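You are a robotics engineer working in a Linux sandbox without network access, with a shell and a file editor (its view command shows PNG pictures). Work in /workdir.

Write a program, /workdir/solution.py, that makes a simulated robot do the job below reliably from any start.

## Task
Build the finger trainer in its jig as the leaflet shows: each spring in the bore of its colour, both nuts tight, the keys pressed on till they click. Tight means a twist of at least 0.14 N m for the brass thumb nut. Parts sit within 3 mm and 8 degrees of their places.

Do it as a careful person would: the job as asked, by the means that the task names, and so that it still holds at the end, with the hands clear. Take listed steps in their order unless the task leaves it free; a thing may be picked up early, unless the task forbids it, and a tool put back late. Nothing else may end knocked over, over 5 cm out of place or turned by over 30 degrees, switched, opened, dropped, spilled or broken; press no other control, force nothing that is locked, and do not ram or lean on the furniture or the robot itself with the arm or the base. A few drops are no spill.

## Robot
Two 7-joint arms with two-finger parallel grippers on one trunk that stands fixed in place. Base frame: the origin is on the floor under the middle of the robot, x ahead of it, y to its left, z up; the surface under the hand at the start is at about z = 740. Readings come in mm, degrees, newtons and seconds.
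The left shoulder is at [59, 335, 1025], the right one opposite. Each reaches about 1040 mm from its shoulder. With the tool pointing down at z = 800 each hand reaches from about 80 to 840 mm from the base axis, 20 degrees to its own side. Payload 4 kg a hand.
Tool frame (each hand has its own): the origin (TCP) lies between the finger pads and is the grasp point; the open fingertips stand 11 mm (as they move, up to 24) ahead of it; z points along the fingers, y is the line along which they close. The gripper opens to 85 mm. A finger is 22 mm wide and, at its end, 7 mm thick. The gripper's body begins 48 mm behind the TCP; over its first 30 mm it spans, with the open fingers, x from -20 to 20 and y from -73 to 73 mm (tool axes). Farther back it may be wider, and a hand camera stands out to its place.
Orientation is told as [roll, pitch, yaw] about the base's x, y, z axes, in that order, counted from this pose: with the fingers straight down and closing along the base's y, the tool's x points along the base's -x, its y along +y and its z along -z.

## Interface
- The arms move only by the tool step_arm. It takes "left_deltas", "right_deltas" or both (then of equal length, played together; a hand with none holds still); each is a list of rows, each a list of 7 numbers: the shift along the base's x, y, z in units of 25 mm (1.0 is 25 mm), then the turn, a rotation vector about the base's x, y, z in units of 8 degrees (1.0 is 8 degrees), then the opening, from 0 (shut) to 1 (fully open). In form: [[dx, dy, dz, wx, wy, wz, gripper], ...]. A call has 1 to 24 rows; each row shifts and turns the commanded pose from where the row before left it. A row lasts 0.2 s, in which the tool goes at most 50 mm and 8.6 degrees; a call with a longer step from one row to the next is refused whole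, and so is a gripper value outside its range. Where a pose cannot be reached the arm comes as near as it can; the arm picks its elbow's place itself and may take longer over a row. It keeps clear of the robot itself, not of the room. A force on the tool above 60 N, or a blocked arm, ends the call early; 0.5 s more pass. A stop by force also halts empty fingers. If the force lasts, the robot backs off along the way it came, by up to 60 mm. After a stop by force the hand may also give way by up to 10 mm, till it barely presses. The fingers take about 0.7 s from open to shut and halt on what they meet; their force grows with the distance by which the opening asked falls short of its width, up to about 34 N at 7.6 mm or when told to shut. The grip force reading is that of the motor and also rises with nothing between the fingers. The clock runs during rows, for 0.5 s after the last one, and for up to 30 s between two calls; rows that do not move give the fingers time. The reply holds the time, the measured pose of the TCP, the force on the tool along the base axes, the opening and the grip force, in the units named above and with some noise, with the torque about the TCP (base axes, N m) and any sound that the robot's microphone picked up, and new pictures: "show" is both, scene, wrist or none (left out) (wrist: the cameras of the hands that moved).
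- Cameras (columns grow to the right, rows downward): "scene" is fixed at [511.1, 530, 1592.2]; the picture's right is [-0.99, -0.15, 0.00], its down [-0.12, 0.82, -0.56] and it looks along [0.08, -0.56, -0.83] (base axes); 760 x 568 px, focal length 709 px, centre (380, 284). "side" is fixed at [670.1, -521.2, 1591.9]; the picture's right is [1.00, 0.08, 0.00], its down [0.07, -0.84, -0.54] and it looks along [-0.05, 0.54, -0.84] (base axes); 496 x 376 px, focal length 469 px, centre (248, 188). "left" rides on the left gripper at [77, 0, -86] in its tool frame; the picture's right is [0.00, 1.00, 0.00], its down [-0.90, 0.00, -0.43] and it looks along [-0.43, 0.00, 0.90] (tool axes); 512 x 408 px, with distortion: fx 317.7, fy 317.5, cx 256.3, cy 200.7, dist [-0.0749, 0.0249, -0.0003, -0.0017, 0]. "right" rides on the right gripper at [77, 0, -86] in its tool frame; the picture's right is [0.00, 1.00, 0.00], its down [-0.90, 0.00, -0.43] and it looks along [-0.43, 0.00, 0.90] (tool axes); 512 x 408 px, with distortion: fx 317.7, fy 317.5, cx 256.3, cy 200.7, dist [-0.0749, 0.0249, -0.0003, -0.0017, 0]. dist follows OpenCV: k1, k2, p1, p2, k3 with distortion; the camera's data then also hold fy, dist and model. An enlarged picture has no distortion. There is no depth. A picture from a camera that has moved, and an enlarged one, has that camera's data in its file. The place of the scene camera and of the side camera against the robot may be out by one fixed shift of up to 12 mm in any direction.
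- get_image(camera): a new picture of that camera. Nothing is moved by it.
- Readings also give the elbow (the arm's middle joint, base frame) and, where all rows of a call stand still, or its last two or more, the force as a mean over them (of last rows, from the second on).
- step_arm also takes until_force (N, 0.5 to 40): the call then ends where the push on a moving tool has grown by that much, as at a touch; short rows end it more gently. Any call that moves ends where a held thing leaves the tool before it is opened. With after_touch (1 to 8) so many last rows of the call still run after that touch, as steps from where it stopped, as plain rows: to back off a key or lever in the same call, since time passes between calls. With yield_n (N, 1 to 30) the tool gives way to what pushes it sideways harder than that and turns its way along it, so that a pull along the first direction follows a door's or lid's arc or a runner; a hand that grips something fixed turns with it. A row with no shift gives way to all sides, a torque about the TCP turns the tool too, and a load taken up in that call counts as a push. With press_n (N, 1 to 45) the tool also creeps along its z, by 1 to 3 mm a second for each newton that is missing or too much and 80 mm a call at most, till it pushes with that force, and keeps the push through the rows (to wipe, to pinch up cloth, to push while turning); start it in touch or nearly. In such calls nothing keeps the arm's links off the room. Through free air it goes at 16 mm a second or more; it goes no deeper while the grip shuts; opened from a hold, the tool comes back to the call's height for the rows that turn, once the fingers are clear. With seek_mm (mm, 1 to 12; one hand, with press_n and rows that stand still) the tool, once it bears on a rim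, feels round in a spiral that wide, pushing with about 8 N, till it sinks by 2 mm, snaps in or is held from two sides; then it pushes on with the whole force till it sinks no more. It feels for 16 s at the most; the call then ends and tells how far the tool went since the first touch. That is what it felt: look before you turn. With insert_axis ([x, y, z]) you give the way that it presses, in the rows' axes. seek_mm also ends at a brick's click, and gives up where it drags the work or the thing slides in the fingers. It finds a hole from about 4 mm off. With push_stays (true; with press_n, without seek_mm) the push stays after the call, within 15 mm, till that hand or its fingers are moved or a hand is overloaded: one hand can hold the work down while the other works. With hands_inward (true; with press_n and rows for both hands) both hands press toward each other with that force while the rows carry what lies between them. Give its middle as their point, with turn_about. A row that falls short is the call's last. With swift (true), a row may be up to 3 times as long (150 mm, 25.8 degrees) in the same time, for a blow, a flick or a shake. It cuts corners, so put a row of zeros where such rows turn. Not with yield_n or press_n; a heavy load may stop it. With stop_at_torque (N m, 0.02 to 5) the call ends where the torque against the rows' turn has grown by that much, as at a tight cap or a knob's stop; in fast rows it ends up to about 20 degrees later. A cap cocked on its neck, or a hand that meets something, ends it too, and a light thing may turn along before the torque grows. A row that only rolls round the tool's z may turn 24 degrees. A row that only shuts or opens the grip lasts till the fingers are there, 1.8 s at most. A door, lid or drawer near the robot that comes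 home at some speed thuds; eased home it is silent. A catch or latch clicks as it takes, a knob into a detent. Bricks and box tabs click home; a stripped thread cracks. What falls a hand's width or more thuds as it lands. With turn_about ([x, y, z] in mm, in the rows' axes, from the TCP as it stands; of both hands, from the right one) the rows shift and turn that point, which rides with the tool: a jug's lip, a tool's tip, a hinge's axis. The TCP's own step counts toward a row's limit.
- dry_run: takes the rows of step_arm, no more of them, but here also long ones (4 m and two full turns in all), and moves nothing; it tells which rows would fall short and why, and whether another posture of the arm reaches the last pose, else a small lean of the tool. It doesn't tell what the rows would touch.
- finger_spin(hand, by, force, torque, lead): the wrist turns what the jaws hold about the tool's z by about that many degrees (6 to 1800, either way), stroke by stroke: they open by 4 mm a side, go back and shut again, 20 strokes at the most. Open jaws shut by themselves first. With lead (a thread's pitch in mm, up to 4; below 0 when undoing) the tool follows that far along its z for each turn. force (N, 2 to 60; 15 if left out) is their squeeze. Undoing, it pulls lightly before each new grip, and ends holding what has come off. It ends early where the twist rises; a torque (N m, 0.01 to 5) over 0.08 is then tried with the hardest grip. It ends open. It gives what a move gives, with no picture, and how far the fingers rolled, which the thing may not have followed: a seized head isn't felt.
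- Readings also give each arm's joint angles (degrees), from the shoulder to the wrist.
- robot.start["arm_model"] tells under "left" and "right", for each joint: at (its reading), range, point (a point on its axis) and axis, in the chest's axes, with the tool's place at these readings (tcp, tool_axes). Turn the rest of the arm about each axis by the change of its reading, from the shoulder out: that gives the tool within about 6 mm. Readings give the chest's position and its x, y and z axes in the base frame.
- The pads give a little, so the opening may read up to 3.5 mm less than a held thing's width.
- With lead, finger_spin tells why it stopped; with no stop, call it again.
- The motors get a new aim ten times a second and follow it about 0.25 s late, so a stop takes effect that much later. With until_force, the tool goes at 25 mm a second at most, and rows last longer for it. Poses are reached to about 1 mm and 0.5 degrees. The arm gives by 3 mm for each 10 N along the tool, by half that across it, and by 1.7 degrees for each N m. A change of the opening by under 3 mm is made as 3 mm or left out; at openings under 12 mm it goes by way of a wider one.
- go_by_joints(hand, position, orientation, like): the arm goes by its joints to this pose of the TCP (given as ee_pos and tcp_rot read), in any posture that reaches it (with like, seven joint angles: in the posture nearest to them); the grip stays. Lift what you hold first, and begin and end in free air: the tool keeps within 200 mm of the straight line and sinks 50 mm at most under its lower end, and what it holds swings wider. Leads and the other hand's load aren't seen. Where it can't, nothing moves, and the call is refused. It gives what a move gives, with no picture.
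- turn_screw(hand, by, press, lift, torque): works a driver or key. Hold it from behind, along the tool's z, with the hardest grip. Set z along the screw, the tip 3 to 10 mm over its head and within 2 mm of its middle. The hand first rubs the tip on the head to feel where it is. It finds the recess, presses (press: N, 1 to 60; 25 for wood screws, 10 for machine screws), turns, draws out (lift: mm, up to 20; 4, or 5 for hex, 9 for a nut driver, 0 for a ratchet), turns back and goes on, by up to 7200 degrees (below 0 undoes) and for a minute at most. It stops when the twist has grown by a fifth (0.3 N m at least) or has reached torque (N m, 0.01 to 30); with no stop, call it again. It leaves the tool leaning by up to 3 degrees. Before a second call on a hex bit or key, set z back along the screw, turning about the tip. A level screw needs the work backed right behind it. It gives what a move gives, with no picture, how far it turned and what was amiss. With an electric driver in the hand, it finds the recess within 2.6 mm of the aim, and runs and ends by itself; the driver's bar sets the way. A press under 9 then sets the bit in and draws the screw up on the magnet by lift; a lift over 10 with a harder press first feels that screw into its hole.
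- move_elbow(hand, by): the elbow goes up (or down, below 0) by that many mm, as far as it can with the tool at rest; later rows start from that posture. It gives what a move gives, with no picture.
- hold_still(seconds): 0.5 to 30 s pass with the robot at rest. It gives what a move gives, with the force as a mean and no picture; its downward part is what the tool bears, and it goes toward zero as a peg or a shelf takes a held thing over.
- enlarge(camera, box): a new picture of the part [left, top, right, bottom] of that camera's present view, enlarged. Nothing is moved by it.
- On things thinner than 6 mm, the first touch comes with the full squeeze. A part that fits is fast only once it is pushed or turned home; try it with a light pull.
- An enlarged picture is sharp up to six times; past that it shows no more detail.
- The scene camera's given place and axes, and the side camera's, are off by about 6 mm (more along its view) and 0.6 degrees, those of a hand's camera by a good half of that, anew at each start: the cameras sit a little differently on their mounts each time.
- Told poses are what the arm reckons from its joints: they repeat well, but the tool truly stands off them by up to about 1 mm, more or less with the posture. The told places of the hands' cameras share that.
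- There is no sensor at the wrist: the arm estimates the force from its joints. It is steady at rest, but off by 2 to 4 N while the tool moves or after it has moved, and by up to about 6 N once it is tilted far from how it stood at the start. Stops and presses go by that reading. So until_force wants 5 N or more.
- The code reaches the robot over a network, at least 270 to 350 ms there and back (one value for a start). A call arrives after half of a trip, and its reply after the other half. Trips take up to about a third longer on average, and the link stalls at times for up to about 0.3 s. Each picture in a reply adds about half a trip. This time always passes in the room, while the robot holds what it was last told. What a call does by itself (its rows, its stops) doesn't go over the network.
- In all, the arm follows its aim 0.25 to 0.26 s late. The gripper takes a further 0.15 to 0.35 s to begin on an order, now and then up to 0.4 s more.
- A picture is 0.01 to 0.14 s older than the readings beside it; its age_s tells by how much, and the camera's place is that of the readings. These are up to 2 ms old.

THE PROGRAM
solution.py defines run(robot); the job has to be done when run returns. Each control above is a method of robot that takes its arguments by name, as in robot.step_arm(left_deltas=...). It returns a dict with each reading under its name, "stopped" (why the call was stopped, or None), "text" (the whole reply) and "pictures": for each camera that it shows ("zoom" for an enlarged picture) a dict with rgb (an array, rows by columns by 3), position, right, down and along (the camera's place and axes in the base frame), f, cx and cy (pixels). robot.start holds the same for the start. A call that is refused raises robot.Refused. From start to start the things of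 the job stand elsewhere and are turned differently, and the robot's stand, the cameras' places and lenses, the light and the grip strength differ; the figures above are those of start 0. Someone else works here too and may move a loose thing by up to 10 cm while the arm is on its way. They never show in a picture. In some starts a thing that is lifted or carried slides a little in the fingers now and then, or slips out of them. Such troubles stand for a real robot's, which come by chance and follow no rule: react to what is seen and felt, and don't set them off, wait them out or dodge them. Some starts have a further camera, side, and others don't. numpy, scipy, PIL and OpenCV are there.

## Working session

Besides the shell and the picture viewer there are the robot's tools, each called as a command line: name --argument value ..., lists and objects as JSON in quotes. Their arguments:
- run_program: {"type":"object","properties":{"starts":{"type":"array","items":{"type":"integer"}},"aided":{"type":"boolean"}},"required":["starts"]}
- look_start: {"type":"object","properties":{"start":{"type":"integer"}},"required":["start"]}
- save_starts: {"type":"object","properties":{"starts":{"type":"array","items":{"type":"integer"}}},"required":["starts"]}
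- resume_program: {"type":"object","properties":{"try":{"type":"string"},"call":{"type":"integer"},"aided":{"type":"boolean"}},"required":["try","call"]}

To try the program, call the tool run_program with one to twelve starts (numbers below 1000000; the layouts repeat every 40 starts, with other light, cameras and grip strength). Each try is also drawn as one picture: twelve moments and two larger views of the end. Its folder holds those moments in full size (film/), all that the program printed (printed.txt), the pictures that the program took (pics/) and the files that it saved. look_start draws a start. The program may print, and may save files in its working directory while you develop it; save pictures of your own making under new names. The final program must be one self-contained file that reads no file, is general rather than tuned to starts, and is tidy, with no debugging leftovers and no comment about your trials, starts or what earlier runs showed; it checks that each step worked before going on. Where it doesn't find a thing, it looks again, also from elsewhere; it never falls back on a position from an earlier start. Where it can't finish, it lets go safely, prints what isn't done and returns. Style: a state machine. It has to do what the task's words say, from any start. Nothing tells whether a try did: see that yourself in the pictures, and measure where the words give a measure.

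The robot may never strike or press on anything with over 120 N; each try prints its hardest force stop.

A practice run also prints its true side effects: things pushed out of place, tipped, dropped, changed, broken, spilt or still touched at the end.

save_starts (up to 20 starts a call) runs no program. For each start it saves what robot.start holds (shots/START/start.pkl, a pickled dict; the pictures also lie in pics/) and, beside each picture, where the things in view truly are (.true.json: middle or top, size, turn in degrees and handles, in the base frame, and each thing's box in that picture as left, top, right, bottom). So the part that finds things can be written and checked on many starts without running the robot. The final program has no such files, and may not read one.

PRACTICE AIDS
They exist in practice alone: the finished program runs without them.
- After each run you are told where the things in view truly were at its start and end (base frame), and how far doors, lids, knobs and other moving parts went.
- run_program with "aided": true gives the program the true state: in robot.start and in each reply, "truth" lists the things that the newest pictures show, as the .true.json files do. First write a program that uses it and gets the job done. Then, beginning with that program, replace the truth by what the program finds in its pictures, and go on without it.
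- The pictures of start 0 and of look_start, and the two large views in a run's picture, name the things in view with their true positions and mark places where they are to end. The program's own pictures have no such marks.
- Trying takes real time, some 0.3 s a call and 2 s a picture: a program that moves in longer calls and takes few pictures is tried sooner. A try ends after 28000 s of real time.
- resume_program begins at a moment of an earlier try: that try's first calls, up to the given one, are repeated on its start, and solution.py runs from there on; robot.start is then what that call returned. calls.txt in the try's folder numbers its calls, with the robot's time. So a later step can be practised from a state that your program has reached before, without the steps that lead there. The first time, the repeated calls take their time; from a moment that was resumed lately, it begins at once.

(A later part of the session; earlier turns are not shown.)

run_program --starts '[67,72,75,79,90,93,99,147,164,187,204,227]' --aided true

```text
start 67: the program ran to its end; ended at 554 s after 366 calls; force stops 0; side effects: none; picture: runs/043_start67/film.png
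truly, at the start (base frame, mm): black trainer frame middle [835.0, 96.0, 775.0], turned -107.0 degrees; silver guide plate middle [802.0, -171.0, 755.0], turned -76.0 degrees; yellow spring middle [732.0, 280.0, 776.0], turned -100.0 degrees; white plunger middle [697.0, 388.0, 765.0], turned -100.0 degrees; red spring middle [750.0, 378.0, 776.0], turned -100.0 degrees; white plunger middle [688.0, 339.0, 765.0], turned -100.0 degrees; green spring middle [723.0, 231.0, 776.0], turned -100.0 degrees; white plunger middle [679.0, 289.0, 765.0], turned -100.0 degrees; blue spring middle [741.0, 329.0, 776.0], turned -100.0 degrees; white plunger middle [670.0, 240.0, 765.0], turned -100.0 degrees; teal finger key middle [599.0, -69.0, 747.0], turned -67.0 degrees; teal finger key middle [606.0, -106.0, 747.0], turned -93.0 degrees; teal finger key middle [671.0, -206.0, 747.0], turned -63.0 degrees; teal finger key middle [727.0, -184.0, 747.0], turned -71.0 degrees; brass thumb nut middle [576.0, -180.0, 752.0], turned -56.0 degrees; brass thumb nut middle [727.0, -311.0, 752.0], turned -120.0 degrees
truly, at the end (base frame, mm): black trainer frame middle [700.0, -1.0, 785.0], turned -90.0 degrees; silver guide plate middle [700.0, 0.0, 806.0], turned -90.0 degrees; yellow spring middle [700.0, 32.0, 778.0], turned -102.0 degrees; white plunger middle [700.0, 32.0, 807.0], turned -101.0 degrees; red spring middle [700.0, 10.0, 778.0], turned -115.0 degrees; white plunger middle [700.0, 10.0, 807.0], turned -100.0 degrees; green spring middle [700.0, -12.0, 778.0], turned -101.0 degrees; white plunger middle [700.0, -12.0, 807.0], turned -101.0 degrees; blue spring middle [700.0, -33.0, 778.0], turned -101.0 degrees; white plunger middle [700.0, -33.0, 807.0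], turned -103.0 degrees; teal finger key middle [592.0, -70.0, 747.0], turned -69.0 degrees; teal finger key middle [596.0, -108.0, 747.0], turned -81.0 degrees; teal finger key middle [671.0, -206.0, 747.0], turned -63.0 degrees; teal finger key middle [727.0, -184.0, 747.0], turned -71.0 degrees; brass thumb nut middle [576.0, -180.0, 752.0], turned -56.0 degrees; brass thumb nut middle [727.0, -311.0, 752.0], turned -120.0 degrees
The finger trainer is built.
4:SURVEY>FIND@120 4:SURVEY>FIND@130 8:FIND>FIND@206 9:SURVEY>FIND@234 9:FIND>FIND@240 [drop9] 9:AIM>LOST@256 9:SURVEY>SLIDE@272 [drop9] 9:AIM>LOST@294 9:(10>0) [drop9] 9:AIM>LOST@336 | sim 554s real 660s calls 366

start 72: the program ran to its end; ended at 499 s after 329 calls; force stops 0; side effects: none; picture: runs/043_start72/film.png
truly, at the start (base frame, mm): black trainer frame middle [808.0, 152.0, 775.0], turned -86.0 degrees; silver guide plate middle [807.0, -121.0, 755.0], turned -67.0 degrees; yellow spring middle [731.0, 201.0, 776.0], turned -88.0 degrees; white plunger middle [674.0, 299.0, 765.0], turned -88.0 degrees; red spring middle [728.0, 301.0, 776.0], turned -88.0 degrees; white plunger middle [676.0, 249.0, 765.0], turned -88.0 degrees; green spring middle [733.0, 151.0, 776.0], turned -88.0 degrees; white plunger middle [677.0, 199.0, 765.0], turned -88.0 degrees; blue spring middle [730.0, 251.0, 776.0], turned -88.0 degrees; white plunger middle [679.0, 149.0, 765.0], turned -88.0 degrees; teal finger key middle [553.0, -171.0, 747.0], turned -57.0 degrees; teal finger key middle [680.0, -285.0, 747.0], turned -114.0 degrees; teal finger key middle [638.0, -121.0, 747.0], turned -112.0 degrees; teal finger key middle [820.0, -258.0, 747.0], turned -102.0 degrees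; brass thumb nut middle [769.0, -254.0, 752.0], turned -99.0 degrees; brass thumb nut middle [703.0, -327.0, 752.0], turned -124.0 degrees
truly, at the end (base frame, mm): black trainer frame middle [699.0, 0.0, 785.0], turned -90.0 degrees; silver guide plate middle [699.0, -1.0, 806.0], turned -90.0 degrees; yellow spring middle [700.0, 33.0, 778.0], turned -88.0 degrees; white plunger middle [699.0, 33.0, 807.0], turned -89.0 degrees; red spring middle [700.0, 11.0, 778.0], turned -89.0 degrees; white plunger middle [699.0, 11.0, 807.0], turned -88.0 degrees; green spring middle [699.0, -11.0, 778.0], turned -89.0 degrees; white plunger middle [699.0, -11.0, 807.0], turned -88.0 degrees; blue spring middle [699.0, -33.0, 778.0], turned -89.0 degrees; white plunger middle [699.0, -33.0, 807.0], turned -88.0 degrees; teal finger key middle [553.0, -171.0, 747.0], turned -57.0 degrees; teal finger key middle [680.0, -285.0, 747.0], turned -114.0 degrees; teal finger key middle [638.0, -121.0, 747.0], turned -112.0 degrees; teal finger key middle [820.0, -258.0, 747.0], turned -102.0 degrees; brass thumb nut middle [769.0, -254.0, 752.0], turned -99.0 degrees; brass thumb nut middle [703.0, -327.0, 752.0], turned -124.0 degrees
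The finger trainer is built.
7:FIND>FIND@160 9:FIND>FIND@201 [drop9] 9:AIM>LOST@215 9:SURVEY>SLIDE@231 [drop9] 9:AIM>LOST@254 9:(0>0) [drop9] 9:AIM>LOST@299 | sim 499s real 580s calls 329

start 75: the program ran to its end; ended at 494 s after 320 calls; force stops 0; side effects: none; picture: runs/043_start75/film.png
truly, at the start (base frame, mm): black trainer frame middle [789.0, 137.0, 775.0], turned -116.0 degrees; silver guide plate middle [821.0, -50.0, 755.0], turned -70.0 degrees; yellow spring middle [597.0, 155.0, 776.0], turned -105.0 degrees; white plunger middle [572.0, 266.0, 765.0], turned -105.0 degrees; red spring middle [624.0, 251.0, 776.0], turned -105.0 degrees; white plunger middle [558.0, 217.0, 765.0], turned -105.0 degrees; green spring middle [584.0, 107.0, 776.0], turned -105.0 degrees; white plunger middle [545.0, 169.0, 765.0], turned -105.0 degrees; blue spring middle [610.0, 203.0, 776.0], turned -105.0 degrees; white plunger middle [532.0, 121.0, 765.0], turned -105.0 degrees; teal finger key middle [628.0, -73.0, 747.0], turned -102.0 degrees; teal finger key middle [774.0, -160.0, 747.0], turned -58.0 degrees; teal finger key middle [704.0, -147.0, 747.0], turned -83.0 degrees; teal finger key middle [808.0, -236.0, 747.0], turned -71.0 degrees; brass thumb nut middle [683.0, -287.0, 752.0], turned -71.0 degrees; brass thumb nut middle [766.0, -336.0, 752.0], turned -91.0 degrees
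truly, at the end (base frame, mm): black trainer frame middle [700.0, -1.0, 785.0], turned -90.0 degrees; silver guide plate middle [701.0, 0.0, 806.0], turned -90.0 degrees; yellow spring middle [701.0, 33.0, 778.0], turned -106.0 degrees; white plunger middle [701.0, 33.0, 807.0], turned -104.0 degrees; red spring middle [701.0, 10.0, 778.0], turned -105.0 degrees; white plunger middle [701.0, 10.0, 807.0], turned -106.0 degrees; green spring middle [701.0, -12.0, 778.0], turned -106.0 degrees; white plunger middle [701.0, -12.0, 807.0], turned -106.0 degrees; blue spring middle [701.0, -34.0, 778.0], turned -106.0 degrees; white plunger middle [701.0, -34.0, 807.0], turned -106.0 degrees; teal finger key middle [628.0, -73.0, 747.0], turned -102.0 degrees; teal finger key middle [774.0, -160.0, 747.0], turned -58.0 degrees; teal finger key middle [704.0, -147.0, 747.0], turned -83.0 degrees; teal finger key middle [808.0, -236.0, 747.0], turned -71.0 degrees; brass thumb nut middle [683.0, -287.0, 752.0], turned -71.0 degrees; brass thumb nut middle [766.0, -336.0, 752.0], turned -91.0 degrees
The finger trainer is built.
5:FIND>FIND@116 9:PICK>FIND@205 9:PICK>FIND@215 [drop9] 9:AIM>LOST@234 9:SURVEY>SLIDE@250 [drop9] 9:AIM>LOST@271 [drop9] 9:AIM>LOST@290 | sim 494s real 599s calls 320

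start 79: the program ran to its end; ended at 564 s after 364 calls; force stops 0; side effects: none; picture: runs/043_start79/film.png
truly, at the start (base frame, mm): black trainer frame middle [816.0, 64.0, 775.0], turned -75.0 degrees; silver guide plate middle [803.0, -132.0, 755.0], turned -104.0 degrees; yellow spring middle [759.0, 274.0, 776.0], turned -93.0 degrees; white plunger middle [710.0, 376.0, 765.0], turned -93.0 degrees; red spring middle [763.0, 373.0, 776.0], turned -93.0 degrees; white plunger middle [707.0, 326.0, 765.0], turned -93.0 degrees; green spring middle [757.0, 224.0, 776.0], turned -93.0 degrees; white plunger middle [705.0, 276.0, 765.0], turned -93.0 degrees; blue spring middle [761.0, 324.0, 776.0], turned -93.0 degrees; white plunger middle [703.0, 226.0, 765.0], turned -93.0 degrees; teal finger key middle [582.0, -104.0, 747.0], turned -110.0 degrees; teal finger key middle [612.0, -177.0, 747.0], turned -85.0 degrees; teal finger key middle [621.0, -227.0, 747.0], turned -108.0 degrees; teal finger key middle [665.0, -190.0, 747.0], turned -116.0 degrees; brass thumb nut middle [538.0, -211.0, 752.0], turned -122.0 degrees; brass thumb nut middle [770.0, -315.0, 752.0], turned -98.0 degrees
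truly, at the end (base frame, mm): black trainer frame middle [700.0, 0.0, 785.0], turned -90.0 degrees; silver guide plate middle [700.0, 1.0, 806.0], turned -90.0 degrees; yellow spring middle [700.0, 33.0, 778.0], turned -93.0 degrees; white plunger middle [700.0, 34.0, 807.0], turned -93.0 degrees; red spring middle [700.0, 11.0, 778.0], turned -107.0 degrees; white plunger middle [700.0, 11.0, 807.0], turned -93.0 degrees; green spring middle [700.0, -11.0, 778.0], turned -93.0 degrees; white plunger middle [700.0, -10.0, 807.0], turned -93.0 degrees; blue spring middle [700.0, -33.0, 778.0], turned -107.0 degrees; white plunger middle [700.0, -33.0, 807.0], turned -93.0 degrees; teal finger key middle [582.0, -104.0, 747.0], turned -110.0 degrees; teal finger key middle [612.0, -177.0, 747.0], turned -85.0 degrees; teal finger key middle [621.0, -227.0, 747.0], turned -108.0 degrees; teal finger key middle [665.0, -190.0, 747.0], turned -116.0 degrees; brass thumb nut middle [538.0, -211.0, 752.0], turned -122.0 degrees; brass thumb nut middle [770.0, -315.0, 752.0], turned -98.0 degrees
The finger trainer is built.
4:SURVEY>FIND@118 4:FIND>FIND@121 5:FIND>FIND@143 5:SURVEY>FIND@153 7:FIND>FIND@195 [drop9] 9:AIM>LOST@246 9:PICK>FIND@263 9:PICK>FIND@277 9:(0>0) [drop9] 9:AIM>LOST@318 [drop9] 9:AIM>LOST@337 | sim 564s real 660s calls 364

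start 90: the program ran to its end; ended at 735 s after 473 calls; force stops 0; side effects: none; picture: runs/043_start90/film.png
truly, at the start (base frame, mm): black trainer frame middle [848.0, 148.0, 775.0], turned -89.0 degrees; silver guide plate middle [835.0, -63.0, 755.0], turned -100.0 degrees; yellow spring middle [593.0, 242.0, 776.0], turned -91.0 degrees; white plunger middle [542.0, 343.0, 765.0], turned -91.0 degrees; red spring middle [596.0, 342.0, 776.0], turned -91.0 degrees; white plunger middle [540.0, 293.0, 765.0], turned -91.0 degrees; green spring middle [592.0, 192.0, 776.0], turned -91.0 degrees; white plunger middle [539.0, 243.0, 765.0], turned -91.0 degrees; blue spring middle [594.0, 292.0, 776.0], turned -91.0 degrees; white plunger middle [538.0, 193.0, 765.0], turned -91.0 degrees; teal finger key middle [559.0, -130.0, 747.0], turned -129.0 degrees; teal finger key middle [671.0, -224.0, 747.0], turned -104.0 degrees; teal finger key middle [731.0, -136.0, 747.0], turned -119.0 degrees; teal finger key middle [770.0, -198.0, 747.0], turned -96.0 degrees; brass thumb nut middle [594.0, -267.0, 752.0], turned -76.0 degrees; brass thumb nut middle [613.0, -310.0, 752.0], turned -61.0 degrees
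truly, at the end (base frame, mm): black trainer frame middle [699.0, 0.0, 785.0], turned -90.0 degrees; silver guide plate middle [699.0, 0.0, 806.0], turned 90.0 degrees; yellow spring middle [699.0, 33.0, 778.0], turned -105.0 degrees; white plunger middle [699.0, 33.0, 807.0], turned -88.0 degrees; red spring middle [699.0, 11.0, 778.0], turned -92.0 degrees; white plunger middle [699.0, 11.0, 807.0], turned -159.0 degrees; white plunger middle [699.0, -11.0, 807.0], turned -92.0 degrees; blue spring middle [700.0, -33.0, 778.0], turned -91.0 degrees; white plunger middle [699.0, -33.0, 807.0], turned -91.0 degrees; teal finger key middle [559.0, -130.0, 747.0], turned -129.0 degrees; teal finger key middle [671.0, -224.0, 747.0], turned -104.0 degrees; teal finger key middle [731.0, -136.0, 747.0], turned -119.0 degrees; teal finger key middle [770.0, -198.0, 747.0], turned -96.0 degrees; brass thumb nut middle [594.0, -267.0, 752.0], turned -76.0 degrees; brass thumb nut middle [613.0, -310.0, 752.0], turned -61.0 degrees; spring rack middle [567.0, 267.0, 754.0], turned -91.0 degrees
The finger trainer is built.
5:FIND>FIND@120 7:AIM>LOST@169 7:SURVEY>FIND@181 7:SURVEY>FIND@190 7:(97>0) 8:SURVEY>FIND@247 8:FIND>FIND@249 8:FIND>FIND@252 8:FIND>FIND@254 8:FIND>FIND@256 8:SURVEY>FIND@265 8:SURVEY>FIND@274 9:FIND>FIND@304 [drop9] 9:AIM>LOST@315 9:PICK>LOST@337 9:(3>0) [drop9] 9:AIM>LOST@383 9:SURVEY>SLIDE@399 9:(0>0) [drop9] 9:AIM>LOST@444 | sim 734s real 851s calls 473

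start 93: the program ran to its end; ended at 432 s after 285 calls; force stops 0; side effects: none; picture: runs/043_start93/film.png
truly, at the start (base frame, mm): black trainer frame middle [812.0, 63.0, 775.0], turned -96.0 degrees; silver guide plate middle [812.0, -115.0, 755.0], turned -86.0 degrees; yellow spring middle [618.0, 117.0, 776.0], turned -92.0 degrees; white plunger middle [568.0, 219.0, 765.0], turned -92.0 degrees; red spring middle [622.0, 216.0, 776.0], turned -92.0 degrees; white plunger middle [566.0, 169.0, 765.0], turned -92.0 degrees; green spring middle [616.0, 67.0, 776.0], turned -92.0 degrees; white plunger middle [564.0, 119.0, 765.0], turned -92.0 degrees; blue spring middle [620.0, 166.0, 776.0], turned -92.0 degrees; white plunger middle [562.0, 69.0, 765.0], turned -92.0 degrees; teal finger key middle [592.0, -71.0, 747.0], turned -63.0 degrees; teal finger key middle [622.0, -163.0, 747.0], turned -74.0 degrees; teal finger key middle [712.0, -169.0, 747.0], turned -105.0 degrees; teal finger key middle [697.0, -221.0, 747.0], turned -92.0 degrees; brass thumb nut middle [626.0, -322.0, 752.0], turned -101.0 degrees; brass thumb nut middle [611.0, -228.0, 752.0], turned -67.0 degrees
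truly, at the end (base frame, mm): black trainer frame middle [699.0, 0.0, 785.0], turned -90.0 degrees; silver guide plate middle [700.0, 1.0, 806.0], turned -91.0 degrees; yellow spring middle [699.0, 34.0, 778.0], turned -93.0 degrees; white plunger middle [699.0, 34.0, 807.0], turned -93.0 degrees; red spring middle [699.0, 12.0, 778.0], turned -93.0 degrees; white plunger middle [700.0, 11.0, 807.0], turned -93.0 degrees; green spring middle [700.0, -11.0, 778.0], turned -93.0 degrees; white plunger middle [700.0, -11.0, 807.0], turned -93.0 degrees; blue spring middle [699.0, -33.0, 778.0], turned -93.0 degrees; white plunger middle [700.0, -33.0, 807.0], turned -93.0 degrees; teal finger key middle [578.0, -63.0, 749.0], turned 44.0 degrees; teal finger key middle [623.0, -162.0, 747.0], turned -75.0 degrees; teal finger key middle [712.0, -169.0, 747.0], turned -105.0 degrees; teal finger key middle [697.0, -221.0, 747.0], turned -92.0 degrees; brass thumb nut middle [626.0, -322.0, 752.0], turned -101.0 degrees; brass thumb nut middle [611.0, -228.0, 752.0], turned -67.0 degrees
The finger trainer is built.
[drop9] 9:AIM>LOST@197 [drop9] 9:AIM>LOST@216 9:(6>0) [drop9] 9:AIM>LOST@258 | sim 432s real 514s calls 285

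start 99: the program ran to its end; ended at 579 s after 368 calls; force stops 0; side effects: none; picture: runs/043_start99/film.png
truly, at the start (base frame, mm): black trainer frame middle [812.0, 76.0, 775.0], turned -97.0 degrees; silver guide plate middle [828.0, -158.0, 755.0], turned -96.0 degrees; yellow spring middle [632.0, 275.0, 776.0], turned -67.0 degrees; white plunger middle [543.0, 346.0, 765.0], turned -67.0 degrees; red spring middle [593.0, 367.0, 776.0], turned -67.0 degrees; white plunger middle [563.0, 300.0, 765.0], turned -67.0 degrees; green spring middle [652.0, 229.0, 776.0], turned -67.0 degrees; white plunger middle [583.0, 254.0, 765.0], turned -67.0 degrees; blue spring middle [613.0, 321.0, 776.0], turned -67.0 degrees; white plunger middle [602.0, 208.0, 765.0], turned -67.0 degrees; teal finger key middle [574.0, -88.0, 747.0], turned -64.0 degrees; teal finger key middle [632.0, -278.0, 747.0], turned -63.0 degrees; teal finger key middle [706.0, -174.0, 747.0], turned -127.0 degrees; teal finger key middle [615.0, -126.0, 747.0], turned -64.0 degrees; brass thumb nut middle [788.0, -313.0, 752.0], turned -68.0 degrees; brass thumb nut middle [706.0, -308.0, 752.0], turned -67.0 degrees
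truly, at the end (base frame, mm): black trainer frame middle [701.0, 0.0, 785.0], turned -90.0 degrees; silver guide plate middle [806.0, -108.0, 749.0], turned -82.0 degrees; yellow spring middle [701.0, 33.0, 778.0], turned -67.0 degrees; white plunger middle [701.0, 33.0, 807.0], turned -67.0 degrees; red spring middle [701.0, 11.0, 778.0], turned -68.0 degrees; white plunger middle [701.0, 11.0, 807.0], turned -67.0 degrees; green spring middle [701.0, -11.0, 778.0], turned -68.0 degrees; white plunger middle [701.0, -12.0, 807.0], turned -67.0 degrees; blue spring middle [701.0, -33.0, 778.0], turned -68.0 degrees; white plunger middle [701.0, -33.0, 807.0], turned -67.0 degrees; teal finger key middle [574.0, -88.0, 747.0], turned -64.0 degrees; teal finger key middle [632.0, -278.0, 747.0], turned -63.0 degrees; teal finger key middle [706.0, -174.0, 747.0], turned -127.0 degrees; teal finger key middle [615.0, -126.0, 747.0], turned -64.0 degrees; brass thumb nut middle [788.0, -313.0, 752.0], turned -68.0 degrees; brass thumb nut middle [706.0, -308.0, 752.0], turned -67.0 degrees
Stopped: no plate is to be seen that can be taken. Not done: put on the guide plate; put on the nut at the square end; put on the nut at the round end; tighten the nut at the square end; tighten the nut at the round end; press on the key over the yellow spring; press on the key over the red spring; press on the key over the green spring; press on the key over the blue spring
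[drop9] 9:AIM>LOST@220 9:SURVEY>FIND@236 9:FIND>FIND@239 9:FIND>FIND@241 9:FIND>FIND@250 9:FIND>FIND@254 9:SURVEY>FIND@279 9:SURVEY>FIND@297 9:SURVEY>FIND@325 9:SURVEY>FIND@340 9:SURVEY>FIND@353 9:SURVEY>FIND@367 | sim 578s real 649s calls 368

start 147: the program ran to its end; ended at 683 s after 431 calls; force stops 0; side effects: none; picture: runs/043_start147/film.png
truly, at the start (base frame, mm): black trainer frame middle [835.0, 95.0, 775.0], turned -107.0 degrees; silver guide plate middle [802.0, -171.0, 755.0], turned -76.0 degrees; yellow spring middle [732.0, 279.0, 776.0], turned -100.0 degrees; white plunger middle [697.0, 388.0, 765.0], turned -100.0 degrees; red spring middle [750.0, 378.0, 776.0], turned -100.0 degrees; white plunger middle [688.0, 338.0, 765.0], turned -100.0 degrees; green spring middle [723.0, 230.0, 776.0], turned -100.0 degrees; white plunger middle [679.0, 289.0, 765.0], turned -100.0 degrees; blue spring middle [741.0, 329.0, 776.0], turned -100.0 degrees; white plunger middle [670.0, 240.0, 765.0], turned -100.0 degrees; teal finger key middle [599.0, -69.0, 747.0], turned -67.0 degrees; teal finger key middle [606.0, -107.0, 747.0], turned -93.0 degrees; teal finger key middle [671.0, -207.0, 747.0], turned -63.0 degrees; teal finger key middle [727.0, -184.0, 747.0], turned -71.0 degrees; brass thumb nut middle [576.0, -180.0, 752.0], turned -56.0 degrees; brass thumb nut middle [726.0, -311.0, 752.0], turned -120.0 degrees
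truly, at the end (base frame, mm): black trainer frame middle [700.0, -1.0, 785.0], turned -90.0 degrees; silver guide plate middle [701.0, -1.0, 806.0], turned 90.0 degrees; yellow spring middle [700.0, 32.0, 778.0], turned -102.0 degrees; white plunger middle [700.0, 32.0, 807.0], turned -100.0 degrees; red spring middle [700.0, 10.0, 778.0], turned -115.0 degrees; white plunger middle [700.0, 10.0, 807.0], turned -101.0 degrees; green spring middle [701.0, -12.0, 778.0], turned -101.0 degrees; white plunger middle [701.0, -12.0, 807.0], turned -101.0 degrees; blue spring middle [701.0, -34.0, 778.0], turned -104.0 degrees; white plunger middle [701.0, -34.0, 807.0], turned -101.0 degrees; teal finger key middle [599.0, -69.0, 747.0], turned -67.0 degrees; teal finger key middle [605.0, -109.0, 747.0], turned -92.0 degrees; teal finger key middle [671.0, -207.0, 747.0], turned -63.0 degrees; teal finger key middle [727.0, -184.0, 747.0], turned -71.0 degrees; brass thumb nut middle [576.0, -180.0, 752.0], turned -56.0 degrees; brass thumb nut middle [726.0, -311.0, 752.0], turned -120.0 degrees
The finger trainer is built.
4:SURVEY>FIND@118 4:SURVEY>FIND@128 8:FIND>FIND@207 9:FIND>FIND@230 [drop9] 9:AIM>LOST@250 9:SURVEY>FIND@262 9:FIND>FIND@270 9:FIND>FIND@272 9:SURVEY>FIND@281 9:FIND>FIND@283 9:SURVEY>FIND@319 9:(5>0) [drop9] 9:AIM>LOST@378 [drop9] 9:AIM>LOST@398 | sim 683s real 803s calls 431

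start 164: the program ran to its end; ended at 472 s after 292 calls; force stops 0; side effects: none; picture: runs/043_start164/film.png
truly, at the start (base frame, mm): black trainer frame middle [767.0, 86.0, 775.0], turned -89.0 degrees; silver guide plate middle [811.0, -159.0, 755.0], turned -59.0 degrees; yellow spring middle [757.0, 278.0, 776.0], turned -88.0 degrees; white plunger middle [699.0, 375.0, 765.0], turned -88.0 degrees; red spring middle [753.0, 378.0, 776.0], turned -88.0 degrees; white plunger middle [701.0, 326.0, 765.0], turned -88.0 degrees; green spring middle [759.0, 228.0, 776.0], turned -88.0 degrees; white plunger middle [703.0, 276.0, 765.0], turned -88.0 degrees; blue spring middle [755.0, 328.0, 776.0], turned -88.0 degrees; white plunger middle [705.0, 226.0, 765.0], turned -88.0 degrees; teal finger key middle [765.0, -50.0, 747.0], turned -57.0 degrees; teal finger key middle [604.0, -265.0, 747.0], turned -95.0 degrees; teal finger key middle [718.0, -200.0, 747.0], turned -54.0 degrees; teal finger key middle [595.0, -170.0, 747.0], turned -78.0 degrees; brass thumb nut middle [645.0, -338.0, 752.0], turned -116.0 degrees; brass thumb nut middle [715.0, -312.0, 752.0], turned -123.0 degrees
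truly, at the end (base frame, mm): black trainer frame middle [699.0, -1.0, 785.0], turned -90.0 degrees; silver guide plate middle [699.0, -1.0, 806.0], turned -89.0 degrees; yellow spring middle [699.0, 32.0, 778.0], turned -87.0 degrees; white plunger middle [699.0, 32.0, 807.0], turned -88.0 degrees; red spring middle [699.0, 10.0, 778.0], turned -103.0 degrees; white plunger middle [700.0, 10.0, 807.0], turned -88.0 degrees; green spring middle [700.0, -12.0, 778.0], turned -87.0 degrees; white plunger middle [700.0, -12.0, 807.0], turned -87.0 degrees; blue spring middle [700.0, -34.0, 778.0], turned -103.0 degrees; white plunger middle [700.0, -34.0, 807.0], turned -88.0 degrees; teal finger key middle [766.0, -47.0, 747.0], turned -26.0 degrees; teal finger key middle [604.0, -265.0, 747.0], turned -95.0 degrees; teal finger key middle [710.0, -212.0, 747.0], turned -34.0 degrees; teal finger key middle [595.0, -170.0, 747.0], turned -78.0 degrees; brass thumb nut middle [645.0, -338.0, 752.0], turned -116.0 degrees; brass thumb nut middle [715.0, -312.0, 752.0], turned -123.0 degrees
The finger trainer is built.
8:FIND>FIND@185 [drop9] 9:AIM>LOST@218 [drop9] 9:AIM>LOST@239 [drop9] 9:AIM>LOST@260 | sim 472s real 560s calls 292

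start 187: the program ran to its end; ended at 520 s after 343 calls; force stops 0; side effects: none; picture: runs/043_start187/film.png
truly, at the start (base frame, mm): black trainer frame middle [835.0, 95.0, 775.0], turned -107.0 degrees; silver guide plate middle [802.0, -171.0, 755.0], turned -76.0 degrees; yellow spring middle [732.0, 279.0, 776.0], turned -100.0 degrees; white plunger middle [697.0, 388.0, 765.0], turned -100.0 degrees; red spring middle [750.0, 378.0, 776.0], turned -100.0 degrees; white plunger middle [688.0, 338.0, 765.0], turned -100.0 degrees; green spring middle [723.0, 230.0, 776.0], turned -100.0 degrees; white plunger middle [679.0, 289.0, 765.0], turned -100.0 degrees; blue spring middle [741.0, 329.0, 776.0], turned -100.0 degrees; white plunger middle [670.0, 240.0, 765.0], turned -100.0 degrees; teal finger key middle [599.0, -69.0, 747.0], turned -67.0 degrees; teal finger key middle [606.0, -107.0, 747.0], turned -93.0 degrees; teal finger key middle [671.0, -207.0, 747.0], turned -63.0 degrees; teal finger key middle [727.0, -184.0, 747.0], turned -71.0 degrees; brass thumb nut middle [576.0, -180.0, 752.0], turned -56.0 degrees; brass thumb nut middle [726.0, -311.0, 752.0], turned -120.0 degrees
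truly, at the end (base frame, mm): black trainer frame middle [700.0, -1.0, 785.0], turned -90.0 degrees; silver guide plate middle [701.0, -1.0, 806.0], turned -90.0 degrees; yellow spring middle [701.0, 32.0, 778.0], turned -101.0 degrees; white plunger middle [701.0, 32.0, 807.0], turned -101.0 degrees; red spring middle [701.0, 10.0, 778.0], turned -116.0 degrees; white plunger middle [701.0, 10.0, 807.0], turned -102.0 degrees; green spring middle [701.0, -12.0, 778.0], turned -102.0 degrees; white plunger middle [701.0, -12.0, 807.0], turned -102.0 degrees; blue spring middle [700.0, -34.0, 778.0], turned -101.0 degrees; white plunger middle [700.0, -34.0, 807.0], turned -102.0 degrees; teal finger key middle [599.0, -69.0, 747.0], turned -67.0 degrees; teal finger key middle [606.0, -107.0, 747.0], turned -93.0 degrees; teal finger key middle [671.0, -207.0, 747.0], turned -63.0 degrees; teal finger key middle [727.0, -184.0, 747.0], turned -71.0 degrees; brass thumb nut middle [576.0, -180.0, 752.0], turned -56.0 degrees; brass thumb nut middle [726.0, -311.0, 752.0], turned -120.0 degrees
The finger trainer is built.
4:SURVEY>FIND@120 4:SURVEY>FIND@130 8:FIND>FIND@209 9:FIND>FIND@232 9:FIND>FIND@238 [drop9] 9:AIM>LOST@254 9:SURVEY>SLIDE@270 [drop9] 9:AIM>LOST@292 [drop9] 9:AIM>LOST@313 | sim 520s real 618s calls 343

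start 204: the program ran to its end; ended at 531 s after 322 calls; force stops 0; side effects: none; picture: runs/043_start204/film.png
truly, at the start (base frame, mm): black trainer frame middle [767.0, 87.0, 775.0], turned -89.0 degrees; silver guide plate middle [811.0, -159.0, 755.0], turned -59.0 degrees; yellow spring middle [757.0, 278.0, 776.0], turned -88.0 degrees; white plunger middle [699.0, 376.0, 765.0], turned -88.0 degrees; red spring middle [753.0, 378.0, 776.0], turned -88.0 degrees; white plunger middle [701.0, 326.0, 765.0], turned -88.0 degrees; green spring middle [759.0, 228.0, 776.0], turned -88.0 degrees; white plunger middle [703.0, 276.0, 765.0], turned -88.0 degrees; blue spring middle [755.0, 328.0, 776.0], turned -88.0 degrees; white plunger middle [705.0, 226.0, 765.0], turned -88.0 degrees; teal finger key middle [766.0, -50.0, 747.0], turned -57.0 degrees; teal finger key middle [604.0, -265.0, 747.0], turned -95.0 degrees; teal finger key middle [718.0, -200.0, 747.0], turned -54.0 degrees; teal finger key middle [595.0, -170.0, 747.0], turned -78.0 degrees; brass thumb nut middle [645.0, -337.0, 752.0], turned -116.0 degrees; brass thumb nut middle [715.0, -312.0, 752.0], turned -123.0 degrees
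truly, at the end (base frame, mm): black trainer frame middle [701.0, 0.0, 785.0], turned -90.0 degrees; silver guide plate middle [701.0, 0.0, 806.0], turned -90.0 degrees; yellow spring middle [701.0, 32.0, 778.0], turned -87.0 degrees; white plunger middle [701.0, 33.0, 807.0], turned -87.0 degrees; red spring middle [701.0, 10.0, 778.0], turned -106.0 degrees; white plunger middle [701.0, 10.0, 807.0], turned -89.0 degrees; green spring middle [701.0, -11.0, 778.0], turned -103.0 degrees; white plunger middle [701.0, -11.0, 807.0], turned -87.0 degrees; blue spring middle [701.0, -34.0, 778.0], turned -102.0 degrees; white plunger middle [701.0, -34.0, 807.0], turned -88.0 degrees; teal finger key middle [766.0, -50.0, 747.0], turned -57.0 degrees; teal finger key middle [604.0, -265.0, 747.0], turned -95.0 degrees; teal finger key middle [718.0, -200.0, 747.0], turned -54.0 degrees; teal finger key middle [595.0, -170.0, 747.0], turned -78.0 degrees; brass thumb nut middle [645.0, -337.0, 752.0], turned -116.0 degrees; brass thumb nut middle [715.0, -312.0, 752.0], turned -123.0 degrees
The finger trainer is built.
8:FIND>FIND@196 [drop9] 9:AIM>LOST@230 9:(5>0) [drop9] 9:AIM>LOST@274 [drop9] 9:AIM>LOST@293 | sim 531s real 656s calls 322

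start 227: the program ran to its end; ended at 577 s after 369 calls; force stops 0; side effects: none; picture: runs/043_start227/film.png
truly, at the start (base frame, mm): black trainer frame middle [835.0, 95.0, 775.0], turned -107.0 degrees; silver guide plate middle [802.0, -171.0, 755.0], turned -76.0 degrees; yellow spring middle [732.0, 279.0, 776.0], turned -100.0 degrees; white plunger middle [697.0, 388.0, 765.0], turned -100.0 degrees; red spring middle [750.0, 378.0, 776.0], turned -100.0 degrees; white plunger middle [688.0, 338.0, 765.0], turned -100.0 degrees; green spring middle [723.0, 230.0, 776.0], turned -100.0 degrees; white plunger middle [679.0, 289.0, 765.0], turned -100.0 degrees; blue spring middle [741.0, 329.0, 776.0], turned -100.0 degrees; white plunger middle [670.0, 240.0, 765.0], turned -100.0 degrees; teal finger key middle [599.0, -69.0, 747.0], turned -67.0 degrees; teal finger key middle [606.0, -107.0, 747.0], turned -93.0 degrees; teal finger key middle [671.0, -207.0, 747.0], turned -63.0 degrees; teal finger key middle [727.0, -184.0, 747.0], turned -71.0 degrees; brass thumb nut middle [576.0, -180.0, 752.0], turned -56.0 degrees; brass thumb nut middle [726.0, -311.0, 752.0], turned -120.0 degrees
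truly, at the end (base frame, mm): black trainer frame middle [700.0, 0.0, 785.0], turned -90.0 degrees; silver guide plate middle [700.0, 1.0, 806.0], turned -90.0 degrees; yellow spring middle [700.0, 34.0, 778.0], turned -101.0 degrees; white plunger middle [700.0, 34.0, 807.0], turned -100.0 degrees; red spring middle [700.0, 12.0, 778.0], turned -117.0 degrees; white plunger middle [700.0, 12.0, 807.0], turned -102.0 degrees; green spring middle [700.0, -11.0, 778.0], turned -103.0 degrees; white plunger middle [700.0, -10.0, 807.0], turned -101.0 degrees; blue spring middle [700.0, -33.0, 778.0], turned -102.0 degrees; white plunger middle [700.0, -32.0, 807.0], turned -105.0 degrees; teal finger key middle [599.0, -69.0, 747.0], turned -67.0 degrees; teal finger key middle [606.0, -107.0, 747.0], turned -93.0 degrees; teal finger key middle [671.0, -207.0, 747.0], turned -63.0 degrees; teal finger key middle [727.0, -184.0, 747.0], turned -71.0 degrees; brass thumb nut middle [576.0, -180.0, 752.0], turned -56.0 degrees; brass thumb nut middle [726.0, -311.0, 752.0], turned -120.0 degrees
The finger trainer is built.
4:SURVEY>FIND@118 4:SURVEY>FIND@128 8:FIND>FIND@212 9:FIND>FIND@235 9:FIND>FIND@241 9:PICK>LOST@254 [drop9] 9:AIM>LOST@273 [drop9] 9:AIM>LOST@293 [drop9] 9:AIM>LOST@313 9:(0>0) | sim 576s real 690s calls 369
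```

```bash
cd /workdir && ls && wc -l src/*.py && cat build.sh
```

```text
build.sh
cat2.py
core.py
cs.py
devlib.py
dl.py
e1.py
ed.py
exp.py
exp_lib.py
g1.py
g2.py
holds.py
jigs.json
jigs.py
lm.py
mkstate.py
mont.py
montage.py
o28.txt
old
p1.py
p2.py
p3.py
p4.py
p5.py
p6.py
p7.py
pics
pv.py
reach_plate.py
runs
sf.py
shots
slides.py
solution.py
src
start0
state.py
stats.py
t1.py
t10.py
t11.py
t12.py
t13.py
t14.py
t15.py
t16.py
t17.py
t18.py
t19.py
t2.py
t20.py
t21.py
t22.py
t23.py
t24.py
t25.py
t26.py
t27.py
t28.py
t29.py
t3.py
t30.py
t31.py
t32.py
t33.py
t34.py
t35.py
t36.py
t4.py
t5.py
t6.py
t7.py
t8.py
t9.py
tk.py
tr.py
view
vis.py
x_chaos.py
x_drop.py
x_flip.py
x_par.py
x_put.py
   129 src/a_geometry.py
   258 src/b_vision.py
   278 src/c_arm.py
   226 src/d_shapes.py
   469 src/e_parts.py
   245 src/f_planning.py
   544 src/g_job.py
   118 src/z_dev.py
  2267 total
#!/bin/bash
# build.sh [extra files]: development build
cat src/[a-y]_*.py src/z_dev.py "$@" > solution.py
cat src/[a-y]_*.py src/z_dev.py > core.py
python3 -c "import solution"
```

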